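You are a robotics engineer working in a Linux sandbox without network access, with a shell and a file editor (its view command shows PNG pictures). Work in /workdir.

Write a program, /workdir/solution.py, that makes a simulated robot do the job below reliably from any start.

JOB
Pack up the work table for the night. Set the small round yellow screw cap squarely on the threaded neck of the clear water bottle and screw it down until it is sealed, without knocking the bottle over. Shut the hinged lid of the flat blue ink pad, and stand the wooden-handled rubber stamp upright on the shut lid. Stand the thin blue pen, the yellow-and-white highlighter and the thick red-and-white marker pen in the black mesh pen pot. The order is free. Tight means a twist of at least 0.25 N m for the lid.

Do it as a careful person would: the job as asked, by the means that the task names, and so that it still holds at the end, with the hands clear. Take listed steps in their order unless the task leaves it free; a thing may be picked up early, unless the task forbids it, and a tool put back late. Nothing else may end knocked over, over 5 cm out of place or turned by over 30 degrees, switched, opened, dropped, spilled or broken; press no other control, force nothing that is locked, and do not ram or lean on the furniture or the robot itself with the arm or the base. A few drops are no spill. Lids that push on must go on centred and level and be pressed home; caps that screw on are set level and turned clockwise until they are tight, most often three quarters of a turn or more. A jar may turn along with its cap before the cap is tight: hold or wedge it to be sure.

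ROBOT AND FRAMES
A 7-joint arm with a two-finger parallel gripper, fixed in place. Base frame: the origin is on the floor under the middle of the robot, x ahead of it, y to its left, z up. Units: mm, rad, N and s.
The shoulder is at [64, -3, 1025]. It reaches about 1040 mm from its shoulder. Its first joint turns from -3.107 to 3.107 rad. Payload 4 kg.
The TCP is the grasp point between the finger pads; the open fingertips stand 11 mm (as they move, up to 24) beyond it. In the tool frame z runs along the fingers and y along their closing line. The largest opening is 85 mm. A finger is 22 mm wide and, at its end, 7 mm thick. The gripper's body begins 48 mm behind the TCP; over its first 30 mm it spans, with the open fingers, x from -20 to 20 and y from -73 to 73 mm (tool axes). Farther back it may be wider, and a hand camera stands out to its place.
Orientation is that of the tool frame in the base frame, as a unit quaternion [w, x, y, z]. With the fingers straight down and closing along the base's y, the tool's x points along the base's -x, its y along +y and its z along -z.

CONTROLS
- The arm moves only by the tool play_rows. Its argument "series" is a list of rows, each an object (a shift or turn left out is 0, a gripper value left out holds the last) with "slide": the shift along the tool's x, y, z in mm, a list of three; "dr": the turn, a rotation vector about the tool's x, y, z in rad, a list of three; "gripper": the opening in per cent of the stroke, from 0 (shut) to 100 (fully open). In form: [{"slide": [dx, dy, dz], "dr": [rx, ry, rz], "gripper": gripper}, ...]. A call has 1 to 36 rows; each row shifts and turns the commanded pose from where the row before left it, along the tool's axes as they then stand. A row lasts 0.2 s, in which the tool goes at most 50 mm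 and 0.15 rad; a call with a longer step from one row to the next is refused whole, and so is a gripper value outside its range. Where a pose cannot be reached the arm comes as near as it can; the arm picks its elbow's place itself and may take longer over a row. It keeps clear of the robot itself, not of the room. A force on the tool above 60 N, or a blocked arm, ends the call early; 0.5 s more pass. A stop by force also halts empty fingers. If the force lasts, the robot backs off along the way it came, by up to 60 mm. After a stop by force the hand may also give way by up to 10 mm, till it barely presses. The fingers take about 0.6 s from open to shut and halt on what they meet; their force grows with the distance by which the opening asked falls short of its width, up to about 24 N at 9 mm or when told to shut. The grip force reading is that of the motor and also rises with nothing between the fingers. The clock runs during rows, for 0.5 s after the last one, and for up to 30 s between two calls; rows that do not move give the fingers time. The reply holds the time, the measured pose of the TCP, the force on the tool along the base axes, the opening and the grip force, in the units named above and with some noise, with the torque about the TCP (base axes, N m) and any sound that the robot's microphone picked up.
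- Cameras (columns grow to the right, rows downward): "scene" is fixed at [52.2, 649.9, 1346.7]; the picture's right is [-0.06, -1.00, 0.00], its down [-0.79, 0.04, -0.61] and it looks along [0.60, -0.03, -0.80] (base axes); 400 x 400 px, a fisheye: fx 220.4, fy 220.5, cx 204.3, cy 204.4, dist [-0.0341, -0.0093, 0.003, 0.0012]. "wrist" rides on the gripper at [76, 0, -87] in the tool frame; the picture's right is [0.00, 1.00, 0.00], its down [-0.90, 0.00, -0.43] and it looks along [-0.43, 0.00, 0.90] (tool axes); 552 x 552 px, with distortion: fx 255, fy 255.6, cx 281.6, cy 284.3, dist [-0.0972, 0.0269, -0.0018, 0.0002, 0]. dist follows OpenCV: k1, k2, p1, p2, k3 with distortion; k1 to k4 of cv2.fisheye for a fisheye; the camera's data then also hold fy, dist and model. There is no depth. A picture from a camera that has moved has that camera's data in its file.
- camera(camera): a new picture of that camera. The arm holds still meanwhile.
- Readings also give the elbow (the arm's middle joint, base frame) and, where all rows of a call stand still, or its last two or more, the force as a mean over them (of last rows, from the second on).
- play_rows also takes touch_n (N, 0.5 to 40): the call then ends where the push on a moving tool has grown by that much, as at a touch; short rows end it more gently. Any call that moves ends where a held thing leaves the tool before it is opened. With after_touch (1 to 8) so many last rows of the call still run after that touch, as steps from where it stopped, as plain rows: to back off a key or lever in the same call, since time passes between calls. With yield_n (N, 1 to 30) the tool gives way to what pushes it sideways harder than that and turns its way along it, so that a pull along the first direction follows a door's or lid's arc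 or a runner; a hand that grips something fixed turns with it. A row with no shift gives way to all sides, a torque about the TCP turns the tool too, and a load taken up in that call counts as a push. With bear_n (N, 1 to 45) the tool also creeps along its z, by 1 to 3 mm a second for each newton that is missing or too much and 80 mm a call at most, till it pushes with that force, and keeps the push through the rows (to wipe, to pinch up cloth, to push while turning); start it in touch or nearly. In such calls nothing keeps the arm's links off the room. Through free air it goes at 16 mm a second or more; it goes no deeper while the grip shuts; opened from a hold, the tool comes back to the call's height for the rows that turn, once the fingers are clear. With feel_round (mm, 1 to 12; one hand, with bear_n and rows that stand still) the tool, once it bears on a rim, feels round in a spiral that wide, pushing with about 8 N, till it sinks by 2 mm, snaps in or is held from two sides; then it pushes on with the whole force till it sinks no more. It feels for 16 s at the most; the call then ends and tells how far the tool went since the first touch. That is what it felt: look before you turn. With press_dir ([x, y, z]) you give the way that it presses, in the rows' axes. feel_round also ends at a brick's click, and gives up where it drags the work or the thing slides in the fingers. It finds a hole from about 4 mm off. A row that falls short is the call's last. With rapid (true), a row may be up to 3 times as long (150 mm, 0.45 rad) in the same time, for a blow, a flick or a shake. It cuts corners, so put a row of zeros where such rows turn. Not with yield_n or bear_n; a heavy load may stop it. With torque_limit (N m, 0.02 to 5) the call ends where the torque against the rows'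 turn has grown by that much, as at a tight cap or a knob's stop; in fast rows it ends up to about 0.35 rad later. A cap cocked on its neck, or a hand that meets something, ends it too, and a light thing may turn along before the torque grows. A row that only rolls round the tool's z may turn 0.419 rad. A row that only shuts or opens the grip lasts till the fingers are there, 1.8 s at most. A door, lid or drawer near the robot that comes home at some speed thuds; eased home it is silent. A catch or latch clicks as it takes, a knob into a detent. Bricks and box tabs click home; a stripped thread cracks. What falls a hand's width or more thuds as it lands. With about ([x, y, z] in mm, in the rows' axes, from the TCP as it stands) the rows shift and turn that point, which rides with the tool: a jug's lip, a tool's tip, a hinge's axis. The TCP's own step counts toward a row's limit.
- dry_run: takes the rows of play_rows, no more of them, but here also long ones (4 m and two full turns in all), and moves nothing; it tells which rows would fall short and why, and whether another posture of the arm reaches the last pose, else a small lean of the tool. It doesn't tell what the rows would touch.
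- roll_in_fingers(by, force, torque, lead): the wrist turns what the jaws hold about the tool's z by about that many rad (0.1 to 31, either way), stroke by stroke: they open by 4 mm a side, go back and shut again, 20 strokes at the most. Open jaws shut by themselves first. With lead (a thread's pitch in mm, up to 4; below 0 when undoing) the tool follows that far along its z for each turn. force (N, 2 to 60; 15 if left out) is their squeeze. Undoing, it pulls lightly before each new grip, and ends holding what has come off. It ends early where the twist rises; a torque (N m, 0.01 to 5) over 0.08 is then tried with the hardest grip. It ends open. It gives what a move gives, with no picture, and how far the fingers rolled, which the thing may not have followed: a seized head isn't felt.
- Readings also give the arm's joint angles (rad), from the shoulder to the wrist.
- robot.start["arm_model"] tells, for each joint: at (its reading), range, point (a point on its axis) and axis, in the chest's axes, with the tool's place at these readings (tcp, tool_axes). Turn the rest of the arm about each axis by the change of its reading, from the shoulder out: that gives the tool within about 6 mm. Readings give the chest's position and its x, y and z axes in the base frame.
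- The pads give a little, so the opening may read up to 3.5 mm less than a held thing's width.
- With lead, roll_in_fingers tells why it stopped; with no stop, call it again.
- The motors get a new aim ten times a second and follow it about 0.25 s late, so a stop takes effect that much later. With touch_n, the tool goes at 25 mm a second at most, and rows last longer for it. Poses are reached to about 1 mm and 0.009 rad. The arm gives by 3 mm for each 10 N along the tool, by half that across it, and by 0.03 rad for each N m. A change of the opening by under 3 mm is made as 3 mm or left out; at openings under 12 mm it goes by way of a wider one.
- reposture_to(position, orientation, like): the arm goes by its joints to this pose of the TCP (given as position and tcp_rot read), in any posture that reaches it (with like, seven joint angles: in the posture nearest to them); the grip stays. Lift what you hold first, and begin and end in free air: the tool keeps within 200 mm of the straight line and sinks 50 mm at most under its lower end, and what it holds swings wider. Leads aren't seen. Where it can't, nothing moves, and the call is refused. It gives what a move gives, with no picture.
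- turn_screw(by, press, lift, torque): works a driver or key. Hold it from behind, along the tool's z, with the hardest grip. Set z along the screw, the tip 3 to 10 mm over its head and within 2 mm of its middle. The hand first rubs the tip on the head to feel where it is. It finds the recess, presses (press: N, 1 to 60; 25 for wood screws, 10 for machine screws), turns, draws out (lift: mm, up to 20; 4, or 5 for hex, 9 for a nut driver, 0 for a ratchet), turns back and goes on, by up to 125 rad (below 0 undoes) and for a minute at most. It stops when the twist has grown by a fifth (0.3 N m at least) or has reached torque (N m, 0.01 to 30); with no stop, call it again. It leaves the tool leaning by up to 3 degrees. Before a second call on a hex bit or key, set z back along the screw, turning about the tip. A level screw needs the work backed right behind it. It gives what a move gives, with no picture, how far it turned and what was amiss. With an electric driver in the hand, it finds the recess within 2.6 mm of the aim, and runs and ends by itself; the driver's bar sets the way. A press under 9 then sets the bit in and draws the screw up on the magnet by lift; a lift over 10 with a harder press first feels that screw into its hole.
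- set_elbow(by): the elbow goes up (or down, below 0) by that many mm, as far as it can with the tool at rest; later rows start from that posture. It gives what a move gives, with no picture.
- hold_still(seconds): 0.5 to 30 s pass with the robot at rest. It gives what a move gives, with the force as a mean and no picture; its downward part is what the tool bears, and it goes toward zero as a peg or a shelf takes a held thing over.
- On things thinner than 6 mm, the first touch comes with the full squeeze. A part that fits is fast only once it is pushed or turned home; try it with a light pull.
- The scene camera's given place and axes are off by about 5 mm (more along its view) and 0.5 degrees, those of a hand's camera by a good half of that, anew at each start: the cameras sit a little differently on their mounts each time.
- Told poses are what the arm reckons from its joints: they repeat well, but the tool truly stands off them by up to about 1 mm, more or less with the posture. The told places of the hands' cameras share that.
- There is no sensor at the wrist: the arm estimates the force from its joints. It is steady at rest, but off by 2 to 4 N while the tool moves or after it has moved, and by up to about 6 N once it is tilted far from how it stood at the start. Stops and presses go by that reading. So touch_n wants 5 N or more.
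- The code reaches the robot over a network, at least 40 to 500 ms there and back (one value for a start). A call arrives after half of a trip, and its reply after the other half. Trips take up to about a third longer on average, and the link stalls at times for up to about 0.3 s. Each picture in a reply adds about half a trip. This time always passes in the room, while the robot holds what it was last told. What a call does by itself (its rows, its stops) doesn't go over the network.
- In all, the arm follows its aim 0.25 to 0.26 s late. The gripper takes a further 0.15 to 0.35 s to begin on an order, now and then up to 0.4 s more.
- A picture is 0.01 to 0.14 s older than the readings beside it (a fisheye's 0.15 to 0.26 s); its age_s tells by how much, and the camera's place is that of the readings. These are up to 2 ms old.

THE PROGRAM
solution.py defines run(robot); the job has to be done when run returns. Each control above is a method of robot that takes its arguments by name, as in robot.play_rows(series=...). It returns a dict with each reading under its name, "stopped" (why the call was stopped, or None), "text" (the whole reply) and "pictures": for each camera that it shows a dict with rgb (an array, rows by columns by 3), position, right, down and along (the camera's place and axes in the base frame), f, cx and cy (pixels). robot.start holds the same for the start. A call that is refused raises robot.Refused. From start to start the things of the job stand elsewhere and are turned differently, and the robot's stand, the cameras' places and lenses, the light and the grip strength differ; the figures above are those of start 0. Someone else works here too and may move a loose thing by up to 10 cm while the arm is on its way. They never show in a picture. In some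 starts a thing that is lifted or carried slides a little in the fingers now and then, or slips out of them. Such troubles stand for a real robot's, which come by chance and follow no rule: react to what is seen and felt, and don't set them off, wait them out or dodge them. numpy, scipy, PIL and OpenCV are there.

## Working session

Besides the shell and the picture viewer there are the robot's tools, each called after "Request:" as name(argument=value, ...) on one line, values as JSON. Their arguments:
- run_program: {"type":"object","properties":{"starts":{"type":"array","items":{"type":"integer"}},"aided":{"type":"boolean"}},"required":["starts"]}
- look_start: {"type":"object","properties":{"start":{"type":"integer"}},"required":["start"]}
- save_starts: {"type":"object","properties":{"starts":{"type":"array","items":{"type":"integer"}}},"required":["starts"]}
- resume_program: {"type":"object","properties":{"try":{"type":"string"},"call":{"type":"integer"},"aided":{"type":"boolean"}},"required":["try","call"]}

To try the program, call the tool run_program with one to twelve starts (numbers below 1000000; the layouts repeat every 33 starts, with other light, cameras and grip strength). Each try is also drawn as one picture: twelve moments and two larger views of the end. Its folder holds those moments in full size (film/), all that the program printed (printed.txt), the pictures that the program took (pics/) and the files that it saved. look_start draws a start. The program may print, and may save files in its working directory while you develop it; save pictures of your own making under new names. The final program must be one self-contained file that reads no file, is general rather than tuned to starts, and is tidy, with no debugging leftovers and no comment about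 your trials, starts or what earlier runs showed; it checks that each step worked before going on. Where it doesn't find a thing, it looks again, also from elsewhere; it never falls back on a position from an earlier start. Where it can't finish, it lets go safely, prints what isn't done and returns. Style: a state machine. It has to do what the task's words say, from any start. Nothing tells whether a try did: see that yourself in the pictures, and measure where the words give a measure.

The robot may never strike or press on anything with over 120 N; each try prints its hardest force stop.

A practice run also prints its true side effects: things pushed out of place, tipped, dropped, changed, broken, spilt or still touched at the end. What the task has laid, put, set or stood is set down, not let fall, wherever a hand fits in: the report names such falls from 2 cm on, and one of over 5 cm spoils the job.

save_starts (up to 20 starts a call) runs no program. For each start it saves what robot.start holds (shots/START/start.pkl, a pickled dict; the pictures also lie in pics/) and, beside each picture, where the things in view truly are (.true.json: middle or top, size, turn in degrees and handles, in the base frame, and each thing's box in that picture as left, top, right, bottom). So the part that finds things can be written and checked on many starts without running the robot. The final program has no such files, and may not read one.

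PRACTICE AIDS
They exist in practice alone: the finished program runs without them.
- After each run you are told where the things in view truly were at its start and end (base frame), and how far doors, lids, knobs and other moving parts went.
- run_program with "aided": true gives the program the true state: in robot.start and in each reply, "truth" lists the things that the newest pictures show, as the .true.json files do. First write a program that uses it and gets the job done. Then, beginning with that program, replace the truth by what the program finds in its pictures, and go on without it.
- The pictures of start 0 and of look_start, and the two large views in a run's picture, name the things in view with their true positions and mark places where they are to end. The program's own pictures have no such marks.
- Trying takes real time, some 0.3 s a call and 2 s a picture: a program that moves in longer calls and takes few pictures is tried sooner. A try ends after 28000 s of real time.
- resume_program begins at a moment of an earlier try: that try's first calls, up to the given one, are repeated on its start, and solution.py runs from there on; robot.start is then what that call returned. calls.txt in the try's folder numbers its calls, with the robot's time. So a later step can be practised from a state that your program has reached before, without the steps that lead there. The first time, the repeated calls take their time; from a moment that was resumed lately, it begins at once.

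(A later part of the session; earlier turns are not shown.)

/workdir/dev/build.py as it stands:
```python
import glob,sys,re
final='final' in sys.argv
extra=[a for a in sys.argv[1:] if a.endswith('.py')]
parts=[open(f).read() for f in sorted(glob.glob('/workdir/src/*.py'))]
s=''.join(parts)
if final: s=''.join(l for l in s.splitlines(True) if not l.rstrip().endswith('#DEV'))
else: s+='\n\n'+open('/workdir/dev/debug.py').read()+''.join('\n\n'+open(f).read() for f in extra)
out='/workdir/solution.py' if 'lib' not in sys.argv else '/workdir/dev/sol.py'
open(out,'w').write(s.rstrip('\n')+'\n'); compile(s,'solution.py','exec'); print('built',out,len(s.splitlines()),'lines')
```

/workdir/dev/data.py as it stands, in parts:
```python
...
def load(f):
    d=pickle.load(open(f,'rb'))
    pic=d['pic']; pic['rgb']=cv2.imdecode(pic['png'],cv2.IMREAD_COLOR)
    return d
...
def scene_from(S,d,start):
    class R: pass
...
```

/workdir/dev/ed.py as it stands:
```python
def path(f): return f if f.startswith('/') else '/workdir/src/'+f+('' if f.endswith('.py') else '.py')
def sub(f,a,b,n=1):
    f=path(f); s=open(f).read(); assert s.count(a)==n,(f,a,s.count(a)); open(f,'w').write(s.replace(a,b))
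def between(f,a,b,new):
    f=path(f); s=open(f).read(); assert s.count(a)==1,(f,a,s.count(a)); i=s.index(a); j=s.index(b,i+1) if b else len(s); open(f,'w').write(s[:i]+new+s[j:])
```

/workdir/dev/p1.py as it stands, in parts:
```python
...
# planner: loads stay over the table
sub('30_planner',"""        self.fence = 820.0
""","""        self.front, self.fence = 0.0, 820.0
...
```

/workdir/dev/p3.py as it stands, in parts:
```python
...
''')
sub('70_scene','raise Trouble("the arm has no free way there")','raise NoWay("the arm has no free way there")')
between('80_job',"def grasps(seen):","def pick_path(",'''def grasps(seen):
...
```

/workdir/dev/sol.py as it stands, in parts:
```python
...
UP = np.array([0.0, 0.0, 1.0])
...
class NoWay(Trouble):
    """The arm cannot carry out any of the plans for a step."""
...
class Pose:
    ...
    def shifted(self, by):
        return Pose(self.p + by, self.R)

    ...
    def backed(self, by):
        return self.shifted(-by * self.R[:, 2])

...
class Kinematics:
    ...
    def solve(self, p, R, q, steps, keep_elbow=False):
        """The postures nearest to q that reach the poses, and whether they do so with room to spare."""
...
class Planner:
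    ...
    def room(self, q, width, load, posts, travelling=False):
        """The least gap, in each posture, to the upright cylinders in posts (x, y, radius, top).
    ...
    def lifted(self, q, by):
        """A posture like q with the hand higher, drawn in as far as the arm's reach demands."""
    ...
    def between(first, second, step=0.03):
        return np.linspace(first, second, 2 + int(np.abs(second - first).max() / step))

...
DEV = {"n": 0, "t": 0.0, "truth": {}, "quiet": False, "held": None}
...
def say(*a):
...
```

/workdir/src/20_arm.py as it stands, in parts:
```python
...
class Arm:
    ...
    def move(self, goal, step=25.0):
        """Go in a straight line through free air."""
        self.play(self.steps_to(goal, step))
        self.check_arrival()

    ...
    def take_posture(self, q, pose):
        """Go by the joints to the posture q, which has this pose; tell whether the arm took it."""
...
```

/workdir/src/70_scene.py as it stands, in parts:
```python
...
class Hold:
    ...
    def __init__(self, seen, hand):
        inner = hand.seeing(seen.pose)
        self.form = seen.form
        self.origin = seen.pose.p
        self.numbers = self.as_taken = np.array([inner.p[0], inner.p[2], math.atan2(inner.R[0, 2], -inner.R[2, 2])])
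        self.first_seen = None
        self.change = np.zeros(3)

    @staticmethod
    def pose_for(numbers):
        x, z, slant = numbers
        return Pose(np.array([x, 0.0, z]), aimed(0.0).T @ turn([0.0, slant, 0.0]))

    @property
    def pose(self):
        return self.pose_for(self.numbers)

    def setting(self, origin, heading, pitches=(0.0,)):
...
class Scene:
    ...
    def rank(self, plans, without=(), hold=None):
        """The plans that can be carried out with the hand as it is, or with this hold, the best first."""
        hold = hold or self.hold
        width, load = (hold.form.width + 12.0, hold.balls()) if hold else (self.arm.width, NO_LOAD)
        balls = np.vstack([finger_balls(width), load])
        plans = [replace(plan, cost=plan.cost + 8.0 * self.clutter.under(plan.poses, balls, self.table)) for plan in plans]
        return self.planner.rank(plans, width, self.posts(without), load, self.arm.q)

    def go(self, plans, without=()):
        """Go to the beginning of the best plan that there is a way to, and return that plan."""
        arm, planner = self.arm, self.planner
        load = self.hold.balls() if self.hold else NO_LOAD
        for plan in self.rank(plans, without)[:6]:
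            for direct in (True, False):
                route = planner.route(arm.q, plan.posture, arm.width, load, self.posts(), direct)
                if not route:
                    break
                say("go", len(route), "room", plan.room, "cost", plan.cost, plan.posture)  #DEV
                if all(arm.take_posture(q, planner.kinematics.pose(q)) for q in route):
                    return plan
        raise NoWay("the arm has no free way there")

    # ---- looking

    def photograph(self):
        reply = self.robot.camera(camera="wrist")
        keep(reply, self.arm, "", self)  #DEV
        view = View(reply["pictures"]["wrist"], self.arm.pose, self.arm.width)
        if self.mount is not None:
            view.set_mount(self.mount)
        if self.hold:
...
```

```bash
cd /workdir && cat dev/t_dbg.py | head -30; cat dev/data.py | head -40; sed -n 1,200p dev/debug.py | grep -n "def keep" -A14; sed -n '165,200p' runs/046_start4/calls.txt | cut -c1-200 | grep -n "46[0-9]\.\|47[0-9]\." | head
```

```text
import sys; sys.path.insert(0,'dev')
from data import *
import sol as S, time
S.DEV['quiet']=True
for run,n,thing in (('044_start21',33,S.THIN_PEN),('044_start28',33,S.THIN_PEN),('044_start28',17,S.MARKER),('044_start45',24,S.HIGHLIGHTER)):
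    st=int(run.split('start')[1]); f=lambda n: load(glob.glob('runs/%s/v%03d*'%(run,n))[0])
    d=f(7); j=scene_from(S,d,st); sc=j.scene; vs=[mk(S,f(k)) for k in range(1,7)]
    for v in vs: v.set_mount(d['mount'])
    sc.clutter.note_views(vs,sc.table,sc.posts()); cl=sc.clutter
    d=f(n); j=scene_from(S,d,st); sc=j.scene; sc.clutter=cl; j.task=thing; sc.arm.width=thing.width+21; sc.planner.front=400
    t=time.time(); R=sc.rank(j.pick_ways(),[thing]); print(run,sc.known[thing].pose.p.round(),'%.1fs'%(time.time()-t))
    for p in R[:7:2]: print('  ',round(p.cost,1),p.poses[2].p.round(),p.poses[2].R[:,2].round(2),p.detail.__name__,round(cl.under(p.poses,S.finger_balls(sc.arm.width),sc.table),2))
import pickle,glob,cv2,numpy as np,os,json
def load(f):
    d=pickle.load(open(f,'rb'))
    pic=d['pic']; pic['rgb']=cv2.imdecode(pic['png'],cv2.IMREAD_COLOR)
    return d
def views(run):
    return [load(f) for f in sorted(glob.glob(run+'/v*.pkl'))]
def mont(ims,cols,out,scale=1.0):
    ims=[cv2.resize(i,None,fx=scale,fy=scale,interpolation=cv2.INTER_AREA if scale<1 else cv2.INTER_CUBIC) if scale!=1 else i for i in ims]
    h=max(i.shape[0] for i in ims); w=max(i.shape[1] for i in ims)
    rows=(len(ims)+cols-1)//cols
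    M=np.zeros((rows*h,cols*w,3),np.uint8)
    for k,i in enumerate(ims):
        if i.ndim==2: i=np.dstack([i]*3)
        M[k//cols*h:k//cols*h+i.shape[0],k%cols*w:k%cols*w+i.shape[1]]=i
    cv2.imwrite(out,M[...,::-1])
def mk(S,d):
    v=S.View(d['pic'],S.Pose(d['p'],d['R']),d['width']); v.d=d; return v
def mkv(S,d):
    v=mk(S,d)
    if d.get('mount') is not None: v.set_mount(d['mount'])
    return v
def known(S,d,name):
    f,*r=d['known'][name]; return S.Sighting(getattr(S,f),*r)
def scene_from(S,d,start):
    class R: pass
    r=R(); r.start=pickle.load(open('shots/%d/start.pkl'%(start%33),'rb')); r.Refused=Exception
    j=S.Job(r); sc=j.scene
    sc.mount=d['mount']; sc.planner.table=d['table']; sc.arm.q=d['q']; sc.arm.pose=sc.arm.aim=S.Pose(d['p'],d['R']); sc.arm.width=d['width']
    names={t.name:t for t in (S.BOTTLE,S.POT,*S.TASKS)}
    sc.known={names[n]:known(S,d,n) for n in d['known']}
    sc.planner.fence=max([820.]+[k.x+145 for k in sc.known.values()])
    return j
31:def keep(reply, arm, tag="", scene=None):
32-    import sys
33-    DEV["held"] = TRUE_NAME.get(scene.hold.form.name, scene.hold.form.name) if scene is not None and scene.hold else None
34-    take_truth(reply)
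35-    DEV["n"] += 1
36-    f = sys._getframe(2); tag = tag or f.f_code.co_name
37-    pic = dict(list(reply["pictures"].values())[0])
38-    pic["png"] = cv2.imencode(".png", pic.pop("rgb"))[1]
39-    more = {}
40-    if scene is not None:
41-        more = {"mount": None if scene.mount is None else scene.mount.copy(), "table": scene.table,
42-                "known": {t.name: (form_name(s.form), s.x, s.y, s.support, s.heading, s.pitch, s.lid) for t, s in scene.known.items()},
43-                "hold": scene.hold and (form_name(scene.hold.form), scene.hold.numbers, scene.hold.as_taken)}
44-    pickle.dump({"pic": pic, "p": arm.pose.p, "R": arm.pose.R, "q": arm.q, "width": arm.width, "t": DEV["t"], "truth": dict(DEV["truth"]),
45-                 "fresh": list(DEV.get("fresh", {})), "tag": tag, **more}, open("v%03d_%s.pkl" % (DEV["n"], tag.replace(" ", "_")), "wb"))
36:200 462.3 s play_rows
```

```bash
cd /workdir && python3 dev/build.py lib >/dev/null && python3 dev/build.py dev/x.py >/dev/null && cat > dev/t_esc.py <<'EOF'
import sys; sys.path.insert(0,'dev')
from data import *
import sol as S
S.DEV['quiet']=True
d=load(glob.glob('runs/046_start4/v046*')[0]); j=scene_from(S,d,4); sc=j.scene; pl=sc.planner; K=pl.kinematics
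sc.in_pot=np.zeros((1,2))
p=S.Pose(d['p'],d['R']).backed(60.)
q,ok=K.solve(p.p[None],p.R[None],d['q'][None],10); q=q[0]
print(q.round(2),ok,p.p.round(), list(t.name for t in sc.known))
posts=[post for post in sc.posts() if post[3]>sc.table+35]
for w in (24,):
  print('room',pl.room(q[None],w,S.NO_LOAD,posts,True))
  for post in posts: print(np.round(post),pl.room(q[None],w,S.NO_LOAD,[post],True).round(1))
  for by in (90,180,270):
    l=pl.lifted(q,by); print(by,l if l is None else l.round(2))
    if l is not None:
        qq=pl.between(q,l); print(pl.room(qq,w,S.NO_LOAD,posts,True).round(0))
EOF
python3 dev/t_esc.py
```

```text
[-0.08  0.88  0.39  2.11 -2.08  1.47 -0.31] [ True] [641.  59. 912.] ['bottle', 'pen pot', 'ink pad', 'cap', 'stamp']
room [7.79102433]
[576. 181.  33. 951.] [24.9]
[576. 181.  25. 971.] [24.9]
[ 576.  181.   17. 1001.] [24.9]
[723.  98.  41. 879.] [24.9]
[355. 411.  14. 872.] [24.9]
[355. 411.  10. 844.] [24.9]
[339. 395.  15. 822.] [24.9]
[339. 427.  15. 822.] [24.9]
[371. 395.  15. 822.] [24.9]
[371. 427.  15. 822.] [24.9]
[723.  98.  55. 931.] [7.8]
90 [-0.08  0.64  0.39  2.1  -1.96  1.33 -0.51]
[ 8.  7.  7.  9. 12. 20. 29. 38. 48. 57.]
180 [-0.07  0.43  0.39  2.02 -1.82  1.2  -0.77]
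[ 8.  6.  5.  6. 13. 22. 33. 44. 55. 63. 63. 63. 64. 64. 64. 65. 65.]
270 [-0.05  0.27  0.39  1.88 -1.65  1.11 -1.07]
[ 8.  5.  3.  4.  7. 15. 25. 35. 45. 55. 61. 61. 61. 61. 61. 61. 61. 61.
 62. 62. 62. 62. 63. 63. 64. 65. 66.]
```

```bash
cd /workdir && python3 - <<'EOF'
import sys; sys.path.insert(0,'dev')
from ed import *
sub('30_planner','''    @staticmethod
    def regular(q):''','''    def way_out(self, q, width, load, posts):
        """The straight shift, up or back along the hand, that leads from a tight place to the most room."""
        pose = self.kinematics.pose(q)
        shifts = np.array([up * UP - back * pose.R[:, 2] for up in (0.0, 30.0, 60.0) for back in (0.0, 30.0, 60.0)])
        found, rooms = np.tile(q, (len(shifts), 1)), []
        for share in (0.0, 0.3, 0.6, 1.0):
            found, good = self.kinematics.solve(pose.p + share * shifts, np.tile(pose.R, (len(shifts), 1, 1)), found, 6)
            rooms.append(np.where(good, self.room(found, width, load, posts, travelling=True), -np.inf))
        return shifts[np.argmax(np.where(np.min(rooms, 0) > rooms[0] - 1.0, np.minimum(rooms[-1], 40.0), -np.inf))]

    @staticmethod
    def regular(q):''')
between('70_scene','''        for plan in self.rank(plans, without)[:6]:''','''    # ---- looking''','''        for plan in self.rank(plans, without)[:6]:
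            for direct in (True, False):
                route = planner.route(arm.q, plan.posture, arm.width, load, self.posts(), direct)
                if not route:
                    shift = planner.way_out(arm.q, arm.width, load, self.posts())
                    say("way out", shift)  #DEV
                    if shift.any():
                        arm.move(arm.aim.shifted(shift), 12.0)
                    break
                say("go", len(route), "room", plan.room, "cost", plan.cost, plan.posture)  #DEV
                if all(arm.take_posture(q, planner.kinematics.pose(q)) for q in route):
                    return plan
        raise NoWay("the arm has no free way there")

''')
EOF
cat >> dev/t_esc.py <<'EOF'
print(pl.way_out(q,24,S.NO_LOAD,sc.posts()), pl.way_out(pl.lifted(q,180),24,S.NO_LOAD,sc.posts()))
EOF
python3 dev/build.py lib >/dev/null && python3 dev/build.py dev/x.py >/dev/null; python3 dev/t_esc.py | tail -1
```

```text
[-44.43772857 -37.11180854  15.74821699] [0. 0. 0.]
```

Request:
run_program(starts=[21,14,15,17,18,20,22,24,25,27,30,32], aided=true)

```text
start 21: the program ran to its end; ended at 584 s after 322 calls; force stops 0; side effects: none; picture: runs/047_start21/film.png
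truly, at the start (base frame, mm): water bottle middle [445.0, 180.0, 886.0], turned 83.0 degrees; ink pad lid middle [588.0, 305.0, 822.0], turned to 110.0 degrees (shut 0.0, open 180.0); rubber stamp middle [771.0, 259.0, 817.0], turned 27.0 degrees; ink pad middle [550.0, 343.0, 786.0], turned -135.0 degrees; pen middle [641.0, -24.0, 785.0], turned -83.0 degrees; pen pot middle [677.0, 126.0, 829.0], turned -146.0 degrees; highlighter middle [590.0, -47.0, 788.0], turned 0.0 degrees; marker pen middle [491.0, -101.0, 789.0], turned 0.0 degrees
truly, at the end (base frame, mm): water bottle middle [444.0, 184.0, 886.0], turned -89.0 degrees; ink pad lid middle [551.0, 344.0, 794.0], turned to -0.0 degrees (shut 0.0, open 180.0); rubber stamp middle [550.0, 346.0, 833.0], turned 126.0 degrees; ink pad middle [551.0, 344.0, 786.0], turned -135.0 degrees; pen middle [677.0, 119.0, 843.0], turned -58.0 degrees; pen pot middle [677.0, 126.0, 829.0], turned -146.0 degrees; highlighter middle [664.0, 117.0, 851.0], turned 102.0 degrees; marker pen middle [687.0, 143.0, 843.0], turned 37.0 degrees; marker pen cap middle [687.0, 143.0, 896.0], turned 37.0 degrees; lid middle [444.0, 184.0, 990.0], turned -162.0 degrees; highlighter cap middle [664.0, 117.0, 804.0], turned 102.0 degrees; poetry book cover middle [780.0, 466.0, 811.0], turned to -0.0 degrees (shut 0.0, open 180.0); book middle [780.0, 462.0, 795.0], turned -90.0 degrees; middle table drawer middle [598.0, 25.0, 657.0], slid to 0.0 (shut 0.0, open 330.0); sponge middle [975.0, 285.0, 796.0]; pencil middle [965.0, 110.0, 784.0], turned -81.0 degrees
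truly, parts that move: ink pad lid turns from 0 (shut) to 180 (open) degrees: 110 at the start, -0 to 110 on the way, -0 at the end; poetry book cover turns from 0 (shut) to 180 (open) degrees: -0 at the start, -0 to -0 on the way, -0 at the end; left table drawer slides from 0 (shut) to 330 (open) mm: 0 at the start, 0 to 0 on the way, 0 at the end; middle table drawer slides from 0 (shut) to 330 (open) mm: 0 at the start, 0 to 0 on the way, 0 at the end; kitchen scale tare button slides from 0 (shut) to 2 (open) mm: -0 at the start, -0 to -0 on the way, -0 at the end; right table drawer slides from 0 (shut) to 330 (open) mm: 0 at the start, 0 to 0 on the way, 0 at the end; history book cover turns from 0 (shut) to 180 (open) degrees: -0 at the start, -0 to -0 on the way, -0 at the end; spray bottle trigger turns from 0 (shut) to 20 (open) degrees: -0 at the start, -0 to -0 on the way, -0 at the end
Trouble with standing the thin pen in the pot: a finger came down on something.
Trouble with standing the thin pen in the pot: a finger came down on something.

start 14: the program ran to its end; ended at 600 s after 290 calls; force stops 0; side effects: none; picture: runs/047_start14/film.png
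truly, at the start (base frame, mm): water bottle middle [336.0, 109.0, 886.0], turned 154.0 degrees; ink pad lid middle [466.0, 460.0, 822.0], turned to 110.0 degrees (shut 0.0, open 180.0); rubber stamp middle [391.0, 259.0, 817.0], turned 172.0 degrees; ink pad middle [476.0, 513.0, 786.0], turned 169.0 degrees; pen middle [328.0, -48.0, 785.0], turned 63.0 degrees; pen pot middle [718.0, 187.0, 829.0], turned 128.0 degrees; highlighter middle [490.0, -47.0, 788.0], turned 0.0 degrees; marker pen middle [391.0, -101.0, 789.0], turned 0.0 degrees
truly, at the end (base frame, mm): water bottle middle [336.0, 108.0, 886.0], turned -15.0 degrees; ink pad lid middle [477.0, 514.0, 794.0], turned to -0.0 degrees (shut 0.0, open 180.0); rubber stamp middle [477.0, 514.0, 833.0], turned -148.0 degrees; ink pad middle [477.0, 514.0, 786.0], turned 169.0 degrees; pen middle [703.0, 164.0, 854.0], turned 39.0 degrees; pen pot middle [718.0, 187.0, 829.0], turned 128.0 degrees; highlighter middle [701.0, 192.0, 838.0], turned 10.0 degrees; marker pen middle [733.0, 175.0, 859.0], turned -18.0 degrees; highlighter cap middle [701.0, 192.0, 885.0], turned 10.0 degrees; marker pen cap middle [733.0, 175.0, 806.0], turned -18.0 degrees; lid middle [336.0, 108.0, 990.0], turned -85.0 degrees; kitchen scale middle [680.0, -120.0, 789.0], turned -90.0 degrees; pencil middle [865.0, 110.0, 784.0], turned -81.0 degrees; spray bottle middle [880.0, -50.0, 915.0], turned -70.0 degrees; kitchen scale tare button middle [594.0, -175.0, 799.0], slid to -0.0 (shut 0.0, open 2.0); sponge middle [875.0, 285.0, 796.0]
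truly, parts that move: ink pad lid turns from 0 (shut) to 180 (open) degrees: 110 at the start, -0 to 110 on the way, -0 at the end; poetry book cover turns from 0 (shut) to 180 (open) degrees: -0 at the start, -0 to -0 on the way, -0 at the end; desk fan vanes turns from 0 (shut) to 180 (open) degrees: -0 at the start, -0 to -0 on the way, -0 at the end; spray bottle trigger turns from 0 (shut) to 20 (open) degrees: -0 at the start, -0 to -0 on the way, -0 at the end; left table drawer slides from 0 (shut) to 330 (open) mm: 0 at the start, 0 to 0 on the way, 0 at the end; middle table drawer slides from 0 (shut) to 330 (open) mm: 0 at the start, 0 to 0 on the way, 0 at the end; history book cover turns from 0 (shut) to 180 (open) degrees: -0 at the start, -0 to -0 on the way, -0 at the end; kitchen scale tare button slides from 0 (shut) to 2 (open) mm: -0 at the start, -0 to -0 on the way, -0 at the end
Trouble with standing the highlighter in the pot: it slipped out of the fingers.

start 15: the program ran to its end; ended at 564 s after 279 calls; force stops 0; side effects: none; picture: runs/047_start15/film.png
truly, at the start (base frame, mm): water bottle middle [396.0, 113.0, 886.0], turned -18.0 degrees; ink pad lid middle [454.0, 489.0, 822.0], turned to 110.0 degrees (shut 0.0, open 180.0); rubber stamp middle [675.0, 339.0, 817.0], turned -135.0 degrees; ink pad middle [448.0, 542.0, 786.0], turned -173.0 degrees; pen middle [566.0, 122.0, 785.0], turned -104.0 degrees; pen pot middle [674.0, 72.0, 829.0], turned -148.0 degrees; highlighter middle [540.0, -47.0, 788.0], turned 0.0 degrees; marker pen middle [441.0, -101.0, 789.0], turned 0.0 degrees
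truly, at the end (base frame, mm): water bottle middle [392.0, 114.0, 886.0], turned 174.0 degrees; ink pad lid middle [449.0, 544.0, 794.0], turned to -0.0 degrees (shut 0.0, open 180.0); rubber stamp middle [448.0, 546.0, 833.0], turned -55.0 degrees; pen middle [645.0, 71.0, 855.0], turned -1.0 degrees; pen pot middle [674.0, 72.0, 829.0], turned -148.0 degrees; highlighter middle [684.0, 55.0, 851.0], turned 82.0 degrees; marker pen middle [678.0, 91.0, 843.0], turned 57.0 degrees; marker pen cap middle [678.0, 91.0, 896.0], turned 57.0 degrees; highlighter cap middle [684.0, 55.0, 804.0], turned 82.0 degrees; lid middle [392.0, 114.0, 990.0], turned 7.0 degrees; kitchen scale middle [730.0, -120.0, 789.0], turned -90.0 degrees; middle table drawer middle [548.0, 25.0, 657.0], slid to 0.0 (shut 0.0, open 330.0); spray bottle trigger middle [917.0, -16.0, 1005.0], turned to -0.0 degrees (shut 0.0, open 20.0); index card middle [655.0, -300.0, 780.0], turned -85.0 degrees; spray bottle middle [930.0, -50.0, 915.0], turned -70.0 degrees; index card middle [755.0, -295.0, 780.0], turned -93.0 degrees
truly, parts that move: ink pad lid turns from 0 (shut) to 180 (open) degrees: 110 at the start, 0 to 110 on the way, -0 at the end; poetry book cover turns from 0 (shut) to 180 (open) degrees: -0 at the start, -0 to -0 on the way, -0 at the end; spray bottle trigger turns from 0 (shut) to 20 (open) degrees: -0 at the start, -0 to -0 on the way, -0 at the end; left table drawer slides from 0 (shut) to 330 (open) mm: 0 at the start, 0 to 0 on the way, 0 at the end; middle table drawer slides from 0 (shut) to 330 (open) mm: 0 at the start, 0 to 0 on the way, 0 at the end; kitchen scale tare button slides from 0 (shut) to 2 (open) mm: -0 at the start, -0 to -0 on the way, -0 at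 the end; desk fan vanes turns from 0 (shut) to 180 (open) degrees: -0 at the start, -0 to -0 on the way, -0 at the end; right table drawer slides from 0 (shut) to 330 (open) mm: 0 at the start, 0 to 0 on the way, 0 at the end
Trouble with standing the thin pen in the pot: it slipped out of the fingers.

start 17: the program ran to its end; ended at 599 s after 283 calls; force stops 0; side effects: none; picture: runs/047_start17/film.png
truly, at the start (base frame, mm): water bottle middle [619.0, 124.0, 886.0], turned 138.0 degrees; ink pad lid middle [532.0, 561.0, 822.0], turned to 110.0 degrees (shut 0.0, open 180.0); rubber stamp middle [517.0, 367.0, 817.0], turned 179.0 degrees; ink pad middle [489.0, 594.0, 786.0], turned -127.0 degrees; pen middle [413.0, 112.0, 785.0], turned 127.0 degrees; pen pot middle [794.0, 145.0, 829.0], turned 149.0 degrees; highlighter middle [540.0, -47.0, 788.0], turned 0.0 degrees; marker pen middle [441.0, -101.0, 789.0], turned 0.0 degrees; marker pen cap middle [442.0, -49.0, 789.0], turned 0.0 degrees; highlighter cap middle [541.0, 0.0, 788.0], turned 0.0 degrees
truly, at the end (base frame, mm): water bottle middle [619.0, 123.0, 886.0], turned -32.0 degrees; ink pad lid middle [488.0, 595.0, 794.0], turned to -0.0 degrees (shut 0.0, open 180.0); rubber stamp middle [489.0, 594.0, 833.0], turned -161.0 degrees; pen middle [806.0, 150.0, 844.0], turned -91.0 degrees; pen pot middle [794.0, 145.0, 829.0], turned 149.0 degrees; highlighter middle [778.0, 141.0, 851.0], turned 103.0 degrees; marker pen middle [784.0, 159.0, 842.0], turned 35.0 degrees; marker pen cap middle [765.0, 156.0, 891.0], turned 35.0 degrees; lid middle [619.0, 123.0, 990.0], turned -83.0 degrees; spray bottle trigger middle [917.0, -16.0, 1005.0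], turned to -0.0 degrees (shut 0.0, open 20.0); highlighter cap middle [778.0, 141.0, 804.0], turned 103.0 degrees; spray bottle middle [930.0, -50.0, 915.0], turned -70.0 degrees; kitchen scale middle [730.0, -120.0, 789.0], turned -90.0 degrees; pencil middle [915.0, 110.0, 784.0], turned -81.0 degrees; kitchen scale tare button middle [644.0, -175.0, 799.0], slid to -0.0 (shut 0.0, open 2.0); sponge middle [925.0, 285.0, 796.0]
truly, parts that move: ink pad lid turns from 0 (shut) to 180 (open) degrees: 110 at the start, -0 to 110 on the way, -0 at the end; poetry book cover turns from 0 (shut) to 180 (open) degrees: -0 at the start, -0 to -0 on the way, -0 at the end; spray bottle trigger turns from 0 (shut) to 20 (open) degrees: -0 at the start, -0 to -0 on the way, -0 at the end; left table drawer slides from 0 (shut) to 330 (open) mm: 0 at the start, 0 to 0 on the way, 0 at the end; middle table drawer slides from 0 (shut) to 330 (open) mm: 0 at the start, 0 to 0 on the way, 0 at the end; kitchen scale tare button slides from 0 (shut) to 2 (open) mm: -0 at the start, -0 to -0 on the way, -0 at the end; desk fan vanes turns from 0 (shut) to 180 (open) degrees: -0 at the start, -0 to -0 on the way, -0 at the end; desk fan speed dial turns from 0 (shut) to 120 (open) degrees: 0 at the start, 0 to 0 on the way, 0 at the end

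start 18: the program ran to its end; ended at 513 s after 271 calls; force stops 0; side effects: none; picture: runs/047_start18/film.png
truly, at the start (base frame, mm): water bottle middle [629.0, 115.0, 886.0], turned 95.0 degrees; ink pad lid middle [510.0, 396.0, 822.0], turned to 110.0 degrees (shut 0.0, open 180.0); rubber stamp middle [813.0, 253.0, 817.0], turned 101.0 degrees; ink pad middle [520.0, 343.0, 786.0], turned 10.0 degrees; pen middle [478.0, 107.0, 785.0], turned 143.0 degrees; pen pot middle [799.0, 132.0, 829.0], turned -16.0 degrees; highlighter middle [541.0, -97.0, 788.0], turned 0.0 degrees; marker pen middle [441.0, -151.0, 789.0], turned 0.0 degrees; marker pen cap middle [442.0, -98.0, 789.0], turned 0.0 degrees; highlighter cap middle [541.0, -50.0, 788.0], turned 0.0 degrees; kitchen scale tare button middle [644.0, -225.0, 799.0], slid to -0.0 (shut 0.0, open 2.0)
truly, at the end (base frame, mm): water bottle middle [626.0, 112.0, 886.0], turned -74.0 degrees; ink pad lid middle [520.0, 343.0, 794.0], turned to -0.0 degrees (shut 0.0, open 180.0); rubber stamp middle [520.0, 344.0, 833.0], turned 142.0 degrees; ink pad middle [520.0, 343.0, 786.0], turned 10.0 degrees; pen middle [799.0, 152.0, 850.0], turned 49.0 degrees; pen pot middle [799.0, 132.0, 829.0], turned -16.0 degrees; highlighter middle [802.0, 115.0, 851.0], turned 83.0 degrees; marker pen middle [810.0, 146.0, 844.0], turned 37.0 degrees; lid middle [626.0, 112.0, 990.0], turned 180.0 degrees; marker pen cap middle [812.0, 145.0, 896.0], turned 37.0 degrees; highlighter cap middle [802.0, 115.0, 804.0], turned 83.0 degrees; spray bottle trigger middle [917.0, -66.0, 1005.0], turned to -0.0 degrees (shut 0.0, open 20.0); spray bottle middle [930.0, -100.0, 915.0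], turned -70.0 degrees; pencil middle [915.0, 60.0, 784.0], turned -81.0 degrees; kitchen scale middle [730.0, -170.0, 789.0], turned -90.0 degrees; sponge middle [925.0, 235.0, 796.0]
truly, parts that move: ink pad lid turns from 0 (shut) to 180 (open) degrees: 110 at the start, -0 to 110 on the way, -0 at the end; kitchen scale tare button slides from 0 (shut) to 2 (open) mm: -0 at the start, -0 to -0 on the way, -0 at the end; poetry book cover turns from 0 (shut) to 180 (open) degrees: -0 at the start, -0 to -0 on the way, -0 at the end; spray bottle trigger turns from 0 (shut) to 20 (open) degrees: -0 at the start, -0 to -0 on the way, -0 at the end; left table drawer slides from 0 (shut) to 330 (open) mm: 0 at the start, 0 to 0 on the way, 0 at the end; middle table drawer slides from 0 (shut) to 330 (open) mm: 0 at the start, 0 to 0 on the way, 0 at the end; desk fan vanes turns from 0 (shut) to 180 (open) degrees: -0 at the start, -0 to -0 on the way, -0 at the end; desk fan speed dial turns from 0 (shut) to 120 (open) degrees: 0 at the start, 0 to 0 on the way, 0 at the end

start 20: the program ran to its end; ended at 656 s after 367 calls; force stops 0; side effects: none; picture: runs/047_start20/film.png
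truly, at the start (base frame, mm): water bottle middle [353.0, 96.0, 886.0], turned -156.0 degrees; ink pad lid middle [479.0, 462.0, 822.0], turned to 110.0 degrees (shut 0.0, open 180.0); rubber stamp middle [612.0, 74.0, 817.0], turned -140.0 degrees; ink pad middle [488.0, 515.0, 786.0], turned 170.0 degrees; pen middle [356.0, 180.0, 785.0], turned -171.0 degrees; pen pot middle [734.0, 149.0, 829.0], turned 151.0 degrees; highlighter middle [491.0, -47.0, 788.0], turned 0.0 degrees; marker pen middle [391.0, -101.0, 789.0], turned 0.0 degrees; marker pen cap middle [392.0, -48.0, 789.0], turned 0.0 degrees; highlighter cap middle [491.0, 0.0, 788.0], turned 0.0 degrees; kitchen scale tare button middle [594.0, -175.0, 799.0], slid to -0.0 (shut 0.0, open 2.0)
truly, at the end (base frame, mm): water bottle middle [351.0, 100.0, 886.0], turned -78.0 degrees; ink pad lid middle [488.0, 516.0, 794.0], turned to -0.0 degrees (shut 0.0, open 180.0); rubber stamp middle [489.0, 517.0, 833.0], turned -40.0 degrees; ink pad middle [488.0, 516.0, 786.0], turned 170.0 degrees; pen middle [741.0, 149.0, 843.0], turned -133.0 degrees; pen pot middle [734.0, 149.0, 829.0], turned 151.0 degrees; highlighter middle [718.0, 157.0, 838.0], turned 37.0 degrees; marker pen middle [750.0, 139.0, 859.0], turned -18.0 degrees; highlighter cap middle [718.0, 157.0, 885.0], turned 37.0 degrees; marker pen cap middle [750.0, 139.0, 806.0], turned -18.0 degrees; kitchen scale middle [680.0, -120.0, 789.0], turned -90.0 degrees; spray bottle middle [880.0, -50.0, 915.0], turned -70.0 degrees; pencil middle [865.0, 110.0, 784.0], turned -81.0 degrees; lid middle [351.0, 100.0, 990.0], turned 140.0 degrees; sponge middle [875.0, 285.0, 796.0]; desk fan speed dial middle [995.0, 150.0, 827.0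], turned to 0.0 degrees (shut 0.0, open 120.0)
truly, parts that move: ink pad lid turns from 0 (shut) to 180 (open) degrees: 110 at the start, -0 to 110 on the way, -0 at the end; kitchen scale tare button slides from 0 (shut) to 2 (open) mm: -0 at the start, -0 to -0 on the way, -0 at the end; poetry book cover turns from 0 (shut) to 180 (open) degrees: -0 at the start, -0 to -0 on the way, -0 at the end; spray bottle trigger turns from 0 (shut) to 20 (open) degrees: -0 at the start, -0 to -0 on the way, -0 at the end; desk fan vanes turns from 0 (shut) to 180 (open) degrees: -0 at the start, -0 to -0 on the way, -0 at the end; desk fan speed dial turns from 0 (shut) to 120 (open) degrees: 0 at the start, 0 to 0 on the way, 0 at the end; history book cover turns from 0 (shut) to 180 (open) degrees: -0 at the start, -0 to -0 on the way, -0 at the end; middle table drawer slides from 0 (shut) to 330 (open) mm: 0 at the start, 0 to 0 on the way, 0 at the end
Trouble with standing the thin pen in the pot: it slipped out of the fingers.
Trouble with sealing the bottle: it slipped out of the fingers.

start 22: the program ran to its end; ended at 613 s after 307 calls; force stops 0; side effects: none; picture: runs/047_start22/film.png
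truly, at the start (base frame, mm): water bottle middle [595.0, 141.0, 886.0], turned 27.0 degrees; ink pad lid middle [507.0, 464.0, 822.0], turned to 110.0 degrees (shut 0.0, open 180.0); rubber stamp middle [722.0, 321.0, 817.0], turned -143.0 degrees; ink pad middle [525.0, 414.0, 786.0], turned 20.0 degrees; pen middle [406.0, 237.0, 785.0], turned 83.0 degrees; pen pot middle [802.0, 152.0, 829.0], turned 31.0 degrees; highlighter middle [541.0, 3.0, 788.0], turned 0.0 degrees; marker pen middle [441.0, -51.0, 789.0], turned 0.0 degrees
truly, at the end (base frame, mm): water bottle middle [594.0, 142.0, 886.0], turned -142.0 degrees; ink pad lid middle [526.0, 417.0, 794.0], turned to -0.0 degrees (shut 0.0, open 180.0); rubber stamp middle [526.0, 419.0, 833.0], turned 172.0 degrees; ink pad middle [526.0, 417.0, 786.0], turned 18.0 degrees; pen middle [800.0, 142.0, 843.0], turned -45.0 degrees; pen pot middle [802.0, 152.0, 829.0], turned 31.0 degrees; highlighter middle [820.0, 157.0, 850.0], turned 83.0 degrees; marker pen middle [807.0, 167.0, 844.0], turned 38.0 degrees; marker pen cap middle [803.0, 169.0, 896.0], turned 38.0 degrees; lid middle [594.0, 142.0, 990.0], turned -12.0 degrees; highlighter cap middle [812.0, 142.0, 806.0], turned 83.0 degrees; spray bottle middle [930.0, 0.0, 915.0], turned -70.0 degrees; kitchen scale middle [730.0, -70.0, 789.0], turned -90.0 degrees; pencil middle [915.0, 160.0, 784.0], turned -81.0 degrees; index card middle [755.0, -245.0, 780.0], turned -93.0 degrees; desk fan speed dial middle [1045.0, 200.0, 827.0], turned to 0.0 degrees (shut 0.0, open 120.0)
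truly, parts that move: ink pad lid turns from 0 (shut) to 180 (open) degrees: 110 at the start, -0 to 110 on the way, -0 at the end; spray bottle trigger turns from 0 (shut) to 20 (open) degrees: -0 at the start, -0 to -0 on the way, -0 at the end; kitchen scale tare button slides from 0 (shut) to 2 (open) mm: -0 at the start, -0 to -0 on the way, -0 at the end; poetry book cover turns from 0 (shut) to 180 (open) degrees: -0 at the start, -0 to -0 on the way, -0 at the end; desk fan vanes turns from 0 (shut) to 180 (open) degrees: -0 at the start, -0 to -0 on the way, -0 at the end; left table drawer slides from 0 (shut) to 330 (open) mm: 0 at the start, 0 to 0 on the way, 0 at the end; middle table drawer slides from 0 (shut) to 330 (open) mm: 0 at the start, 0 to 0 on the way, 0 at the end; desk fan speed dial turns from 0 (shut) to 120 (open) degrees: 0 at the start, 0 to 0 on the way, 0 at the end
Trouble with standing the stamp on the pad: it slipped out of the fingers.

start 24: the program ran to its end; ended at 631 s after 334 calls; force stops 0; side effects: none; picture: runs/047_start24/film.png
truly, at the start (base frame, mm): water bottle middle [524.0, 78.0, 886.0], turned 116.0 degrees; ink pad lid middle [418.0, 476.0, 822.0], turned to 110.0 degrees (shut 0.0, open 180.0); rubber stamp middle [673.0, 336.0, 817.0], turned 30.0 degrees; ink pad middle [432.0, 424.0, 786.0], turned 16.0 degrees; pen middle [363.0, 69.0, 785.0], turned 91.0 degrees; pen pot middle [680.0, 94.0, 829.0], turned 21.0 degrees; highlighter middle [540.0, -47.0, 788.0], turned 0.0 degrees; marker pen middle [441.0, -101.0, 789.0], turned 0.0 degrees
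truly, at the end (base frame, mm): water bottle middle [525.0, 74.0, 886.0], turned -54.0 degrees; ink pad lid middle [432.0, 424.0, 794.0], turned to -0.0 degrees (shut 0.0, open 180.0); rubber stamp middle [431.0, 424.0, 833.0], turned 150.0 degrees; ink pad middle [432.0, 424.0, 786.0], turned 16.0 degrees; pen middle [679.0, 92.0, 843.0], turned 8.0 degrees; pen pot middle [672.0, 93.0, 829.0], turned 17.0 degrees; highlighter middle [683.0, 109.0, 851.0], turned -40.0 degrees; marker pen middle [682.0, 75.0, 859.0], turned -39.0 degrees; lid middle [525.0, 74.0, 990.0], turned -41.0 degrees; marker pen cap middle [682.0, 75.0, 806.0], turned -39.0 degrees; highlighter cap middle [683.0, 109.0, 804.0], turned -40.0 degrees; kitchen scale middle [730.0, -120.0, 789.0], turned -90.0 degrees; middle table drawer middle [548.0, 25.0, 657.0], slid to 0.0 (shut 0.0, open 330.0); spray bottle middle [930.0, -50.0, 915.0], turned -70.0 degrees; index card middle [655.0, -300.0, 780.0], turned -85.0 degrees; pencil middle [915.0, 110.0, 784.0], turned -81.0 degrees
truly, parts that move: ink pad lid turns from 0 (shut) to 180 (open) degrees: 110 at the start, -0 to 110 on the way, -0 at the end; poetry book cover turns from 0 (shut) to 180 (open) degrees: -0 at the start, -0 to -0 on the way, -0 at the end; spray bottle trigger turns from 0 (shut) to 20 (open) degrees: -0 at the start, -0 to -0 on the way, -0 at the end; left table drawer slides from 0 (shut) to 330 (open) mm: 0 at the start, 0 to 0 on the way, 0 at the end; middle table drawer slides from 0 (shut) to 330 (open) mm: 0 at the start, 0 to 0 on the way, 0 at the end; right table drawer slides from 0 (shut) to 330 (open) mm: 0 at the start, 0 to 0 on the way, 0 at the end; history book cover turns from 0 (shut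) to 180 (open) degrees: -0 at the start, -0 to -0 on the way, -0 at the end; kitchen scale tare button slides from 0 (shut) to 2 (open) mm: -0 at the start, -0 to -0 on the way, -0 at the end

start 25: the program ran to its end; ended at 518 s after 270 calls; force stops 0; side effects: none; picture: runs/047_start25/film.png
truly, at the start (base frame, mm): water bottle middle [540.0, 187.0, 886.0], turned -117.0 degrees; ink pad lid middle [316.0, 677.0, 822.0], turned to 110.0 degrees (shut 0.0, open 180.0); rubber stamp middle [781.0, 247.0, 817.0], turned 19.0 degrees; ink pad middle [356.0, 641.0, 786.0], turned 48.0 degrees; pen middle [360.0, 206.0, 785.0], turned -41.0 degrees; pen pot middle [641.0, 308.0, 829.0], turned -81.0 degrees; highlighter middle [491.0, 3.0, 788.0], turned 0.0 degrees; marker pen middle [391.0, -51.0, 789.0], turned 0.0 degrees; marker pen cap middle [392.0, 1.0, 789.0], turned 0.0 degrees; highlighter cap middle [491.0, 50.0, 788.0], turned 0.0 degrees; kitchen scale tare button middle [594.0, -125.0, 799.0], slid to -0.0 (shut 0.0, open 2.0); lid middle [460.0, 300.0, 786.0], turned -90.0 degrees
truly, at the end (base frame, mm): water bottle middle [542.0, 187.0, 886.0], turned 73.0 degrees; ink pad lid middle [356.0, 641.0, 794.0], turned to -0.0 degrees (shut 0.0, open 180.0); rubber stamp middle [356.0, 640.0, 833.0], turned 119.0 degrees; pen middle [622.0, 314.0, 850.0], turned 106.0 degrees; pen pot middle [637.0, 303.0, 829.0], turned -80.0 degrees; highlighter middle [637.0, 321.0, 851.0], turned 4.0 degrees; marker pen middle [654.0, 291.0, 843.0], turned -60.0 degrees; marker pen cap middle [654.0, 291.0, 896.0], turned -60.0 degrees; lid middle [542.0, 187.0, 990.0], turned -162.0 degrees; highlighter cap middle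 [637.0, 321.0, 804.0], turned 4.0 degrees; poetry book cover middle [680.0, 516.0, 811.0], turned to -0.0 degrees (shut 0.0, open 180.0); book middle [680.0, 512.0, 795.0], turned -90.0 degrees; book label middle [832.0, 500.0, 780.0], turned -90.0 degrees; sponge middle [875.0, 335.0, 796.0]; left table drawer middle [498.0, 595.0, 657.0], slid to 0.0 (shut 0.0, open 330.0); paste tub lid middle [915.0, 470.0, 826.0], turned -90.0 degrees
truly, parts that move: ink pad lid turns from 0 (shut) to 180 (open) degrees: 110 at the start, -0 to 110 on the way, -0 at the end; kitchen scale tare button slides from 0 (shut) to 2 (open) mm: -0 at the start, -0 to -0 on the way, -0 at the end; poetry book cover turns from 0 (shut) to 180 (open) degrees: -0 at the start, -0 to -0 on the way, -0 at the end; spray bottle trigger turns from 0 (shut) to 20 (open) degrees: -0 at the start, -0 to -0 on the way, -0 at the end; desk fan vanes turns from 0 (shut) to 180 (open) degrees: -0 at the start, -0 to -0 on the way, -0 at the end; left table drawer slides from 0 (shut) to 330 (open) mm: 0 at the start, 0 to 0 on the way, 0 at the end; desk fan speed dial turns from 0 (shut) to 120 (open) degrees: 0 at the start, 0 to 0 on the way, 0 at the end; middle table drawer slides from 0 (shut) to 330 (open) mm: 0 at the start, 0 to 0 on the way, 0 at the end

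start 27: the program ran to its end; ended at 517 s after 277 calls; force stops 0; side effects: none; picture: runs/047_start27/film.png
truly, at the start (base frame, mm): water bottle middle [450.0, 365.0, 886.0], turned -58.0 degrees; ink pad lid middle [324.0, 495.0, 822.0], turned to 110.0 degrees (shut 0.0, open 180.0); rubber stamp middle [419.0, 175.0, 817.0], turned 32.0 degrees; ink pad middle [370.0, 523.0, 786.0], turned 121.0 degrees; pen middle [530.0, 55.0, 785.0], turned 7.0 degrees; pen pot middle [718.0, 124.0, 829.0], turned 50.0 degrees; highlighter middle [490.0, -47.0, 788.0], turned 0.0 degrees; marker pen middle [391.0, -101.0, 789.0], turned 0.0 degrees; lid middle [460.0, 250.0, 786.0], turned -90.0 degrees
truly, at the end (base frame, mm): water bottle middle [453.0, 365.0, 886.0], turned 130.0 degrees; ink pad lid middle [370.0, 523.0, 794.0], turned to -0.0 degrees (shut 0.0, open 180.0); rubber stamp middle [371.0, 522.0, 833.0], turned 171.0 degrees; ink pad middle [370.0, 523.0, 786.0], turned 121.0 degrees; pen middle [702.0, 106.0, 849.0], turned -68.0 degrees; pen pot middle [711.0, 127.0, 829.0], turned 48.0 degrees; highlighter middle [715.0, 108.0, 838.0], turned 38.0 degrees; marker pen middle [722.0, 143.0, 843.0], turned 36.0 degrees; marker pen cap middle [722.0, 143.0, 896.0], turned 36.0 degrees; highlighter cap middle [716.0, 108.0, 885.0], turned 38.0 degrees; lid middle [453.0, 365.0, 990.0], turned 77.0 degrees; pencil middle [865.0, 110.0, 784.0], turned -81.0 degrees; sponge middle [875.0, 285.0, 796.0]; kitchen scale middle [680.0, -120.0, 789.0], turned -90.0 degrees; poetry book cover middle [680.0, 466.0, 811.0], turned to -0.0 degrees (shut 0.0, open 180.0); book middle [680.0, 462.0, 795.0], turned -90.0 degrees
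truly, parts that move: ink pad lid turns from 0 (shut) to 180 (open) degrees: 110 at the start, -0 to 110 on the way, -0 at the end; poetry book cover turns from 0 (shut) to 180 (open) degrees: -0 at the start, -0 to -0 on the way, -0 at the end; spray bottle trigger turns from 0 (shut) to 20 (open) degrees: -0 at the start, -0 to -0 on the way, -0 at the end; desk fan vanes turns from 0 (shut) to 180 (open) degrees: -0 at the start, -0 to -0 on the way, -0 at the end; left table drawer slides from 0 (shut) to 330 (open) mm: 0 at the start, 0 to 0 on the way, 0 at the end; middle table drawer slides from 0 (shut) to 330 (open) mm: 0 at the start, 0 to 0 on the way, 0 at the end; kitchen scale tare button slides from 0 (shut) to 2 (open) mm: -0 at the start, -0 to -0 on the way, -0 at the end; desk fan speed dial turns from 0 (shut) to 120 (open) degrees: 0 at the start, 0 to 0 on the way, 0 at the end

start 30: the program ran to its end; ended at 561 s after 289 calls; force stops 0; side effects: none; picture: runs/047_start30/film.png
truly, at the start (base frame, mm): water bottle middle [609.0, 104.0, 886.0], turned 145.0 degrees; ink pad lid middle [549.0, 498.0, 822.0], turned to 110.0 degrees (shut 0.0, open 180.0); rubber stamp middle [498.0, 341.0, 817.0], turned 120.0 degrees; ink pad middle [546.0, 445.0, 786.0], turned -3.0 degrees; pen middle [359.0, 82.0, 785.0], turned -91.0 degrees; pen pot middle [775.0, 83.0, 829.0], turned 116.0 degrees; highlighter middle [540.0, -47.0, 788.0], turned 0.0 degrees; marker pen middle [441.0, -101.0, 789.0], turned 0.0 degrees; marker pen cap middle [442.0, -49.0, 789.0], turned 0.0 degrees; highlighter cap middle [541.0, 0.0, 788.0], turned 0.0 degrees
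truly, at the end (base frame, mm): water bottle middle [607.0, 105.0, 886.0], turned -137.0 degrees; ink pad lid middle [547.0, 445.0, 794.0], turned to -0.0 degrees (shut 0.0, open 180.0); rubber stamp middle [547.0, 447.0, 833.0], turned 140.0 degrees; ink pad middle [547.0, 445.0, 786.0], turned -3.0 degrees; pen middle [780.0, 78.0, 842.0], turned 171.0 degrees; pen pot middle [776.0, 81.0, 829.0], turned 117.0 degrees; highlighter middle [796.0, 86.0, 850.0], turned 82.0 degrees; marker pen middle [784.0, 98.0, 843.0], turned 38.0 degrees; marker pen cap middle [783.0, 98.0, 896.0], turned 38.0 degrees; lid middle [607.0, 105.0, 990.0], turned -175.0 degrees; highlighter cap middle [787.0, 74.0, 806.0], turned 82.0 degrees; spray bottle trigger middle [917.0, -16.0, 1005.0], turned to -0.0 degrees (shut 0.0, open 20.0); kitchen scale middle [730.0, -120.0, 789.0], turned -90.0 degrees; spray bottle middle [930.0, -50.0, 915.0], turned -70.0 degrees; pencil middle [915.0, 110.0, 784.0], turned -81.0 degrees; index card middle [755.0, -295.0, 780.0], turned -93.0 degrees
truly, parts that move: ink pad lid turns from 0 (shut) to 180 (open) degrees: 110 at the start, -0 to 110 on the way, -0 at the end; poetry book cover turns from 0 (shut) to 180 (open) degrees: -0 at the start, -0 to -0 on the way, -0 at the end; spray bottle trigger turns from 0 (shut) to 20 (open) degrees: -0 at the start, -0 to -0 on the way, -0 at the end; left table drawer slides from 0 (shut) to 330 (open) mm: 0 at the start, 0 to 0 on the way, 0 at the end; middle table drawer slides from 0 (shut) to 330 (open) mm: 0 at the start, 0 to 0 on the way, 0 at the end; kitchen scale tare button slides from 0 (shut) to 2 (open) mm: -0 at the start, -0 to -0 on the way, -0 at the end; desk fan vanes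 turns from 0 (shut) to 180 (open) degrees: -0 at the start, -0 to -0 on the way, -0 at the end; desk fan speed dial turns from 0 (shut) to 120 (open) degrees: 0 at the start, 0 to 0 on the way, 0 at the end
Trouble with standing the thin pen in the pot: the thin pen has moved.

start 32: the program ran to its end; ended at 512 s after 294 calls; force stops 0; side effects: none; picture: runs/047_start32/film.png
truly, at the start (base frame, mm): water bottle middle [463.0, 116.0, 886.0], turned 18.0 degrees; ink pad lid middle [565.0, 424.0, 822.0], turned to 110.0 degrees (shut 0.0, open 180.0); rubber stamp middle [682.0, 156.0, 817.0], turned 35.0 degrees; ink pad middle [511.0, 429.0, 786.0], turned -95.0 degrees; pen middle [598.0, 57.0, 785.0], turned 171.0 degrees; pen pot middle [808.0, 267.0, 829.0], turned 166.0 degrees; highlighter middle [540.0, -47.0, 788.0], turned 0.0 degrees; marker pen middle [441.0, -101.0, 789.0], turned 0.0 degrees; marker pen cap middle [442.0, -49.0, 789.0], turned 0.0 degrees; highlighter cap middle [541.0, 0.0, 788.0], turned 0.0 degrees; lid middle [510.0, 250.0, 786.0], turned -90.0 degrees
truly, at the end (base frame, mm): water bottle middle [466.0, 117.0, 886.0], turned -153.0 degrees; ink pad lid middle [512.0, 430.0, 794.0], turned to -0.0 degrees (shut 0.0, open 180.0); rubber stamp middle [511.0, 431.0, 833.0], turned 55.0 degrees; ink pad middle [512.0, 430.0, 786.0], turned -95.0 degrees; pen middle [813.0, 265.0, 842.0], turned 162.0 degrees; pen pot middle [808.0, 267.0, 829.0], turned 166.0 degrees; highlighter middle [806.0, 246.0, 851.0], turned 82.0 degrees; marker pen middle [819.0, 283.0, 843.0], turned 37.0 degrees; marker pen cap middle [819.0, 283.0, 896.0], turned 37.0 degrees; highlighter cap middle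 [806.0, 246.0, 804.0], turned 82.0 degrees; poetry book cover middle [730.0, 466.0, 811.0], turned to -0.0 degrees (shut 0.0, open 180.0); book middle [730.0, 462.0, 795.0], turned -90.0 degrees; lid middle [466.0, 117.0, 990.0], turned -63.0 degrees; sponge middle [925.0, 285.0, 796.0]; book label middle [882.0, 450.0, 780.0], turned -90.0 degrees; pencil middle [915.0, 110.0, 784.0], turned -81.0 degrees
truly, parts that move: ink pad lid turns from 0 (shut) to 180 (open) degrees: 110 at the start, -0 to 110 on the way, -0 at the end; poetry book cover turns from 0 (shut) to 180 (open) degrees: -0 at the start, -0 to -0 on the way, -0 at the end; spray bottle trigger turns from 0 (shut) to 20 (open) degrees: -0 at the start, -0 to -0 on the way, -0 at the end; left table drawer slides from 0 (shut) to 330 (open) mm: 0 at the start, 0 to 0 on the way, 0 at the end; middle table drawer slides from 0 (shut) to 330 (open) mm: 0 at the start, 0 to 0 on the way, 0 at the end; kitchen scale tare button slides from 0 (shut) to 2 (open) mm: -0 at the start, -0 to -0 on the way, -0 at the end; desk fan vanes turns from 0 (shut) to 180 (open) degrees: -0 at the start, -0 to -0 on the way, -0 at the end; history book cover turns from 0 (shut) to 180 (open) degrees: -0 at the start, -0 to -0 on the way, -0 at the end
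Trouble with sealing the bottle: it slipped out of the fingers.
```

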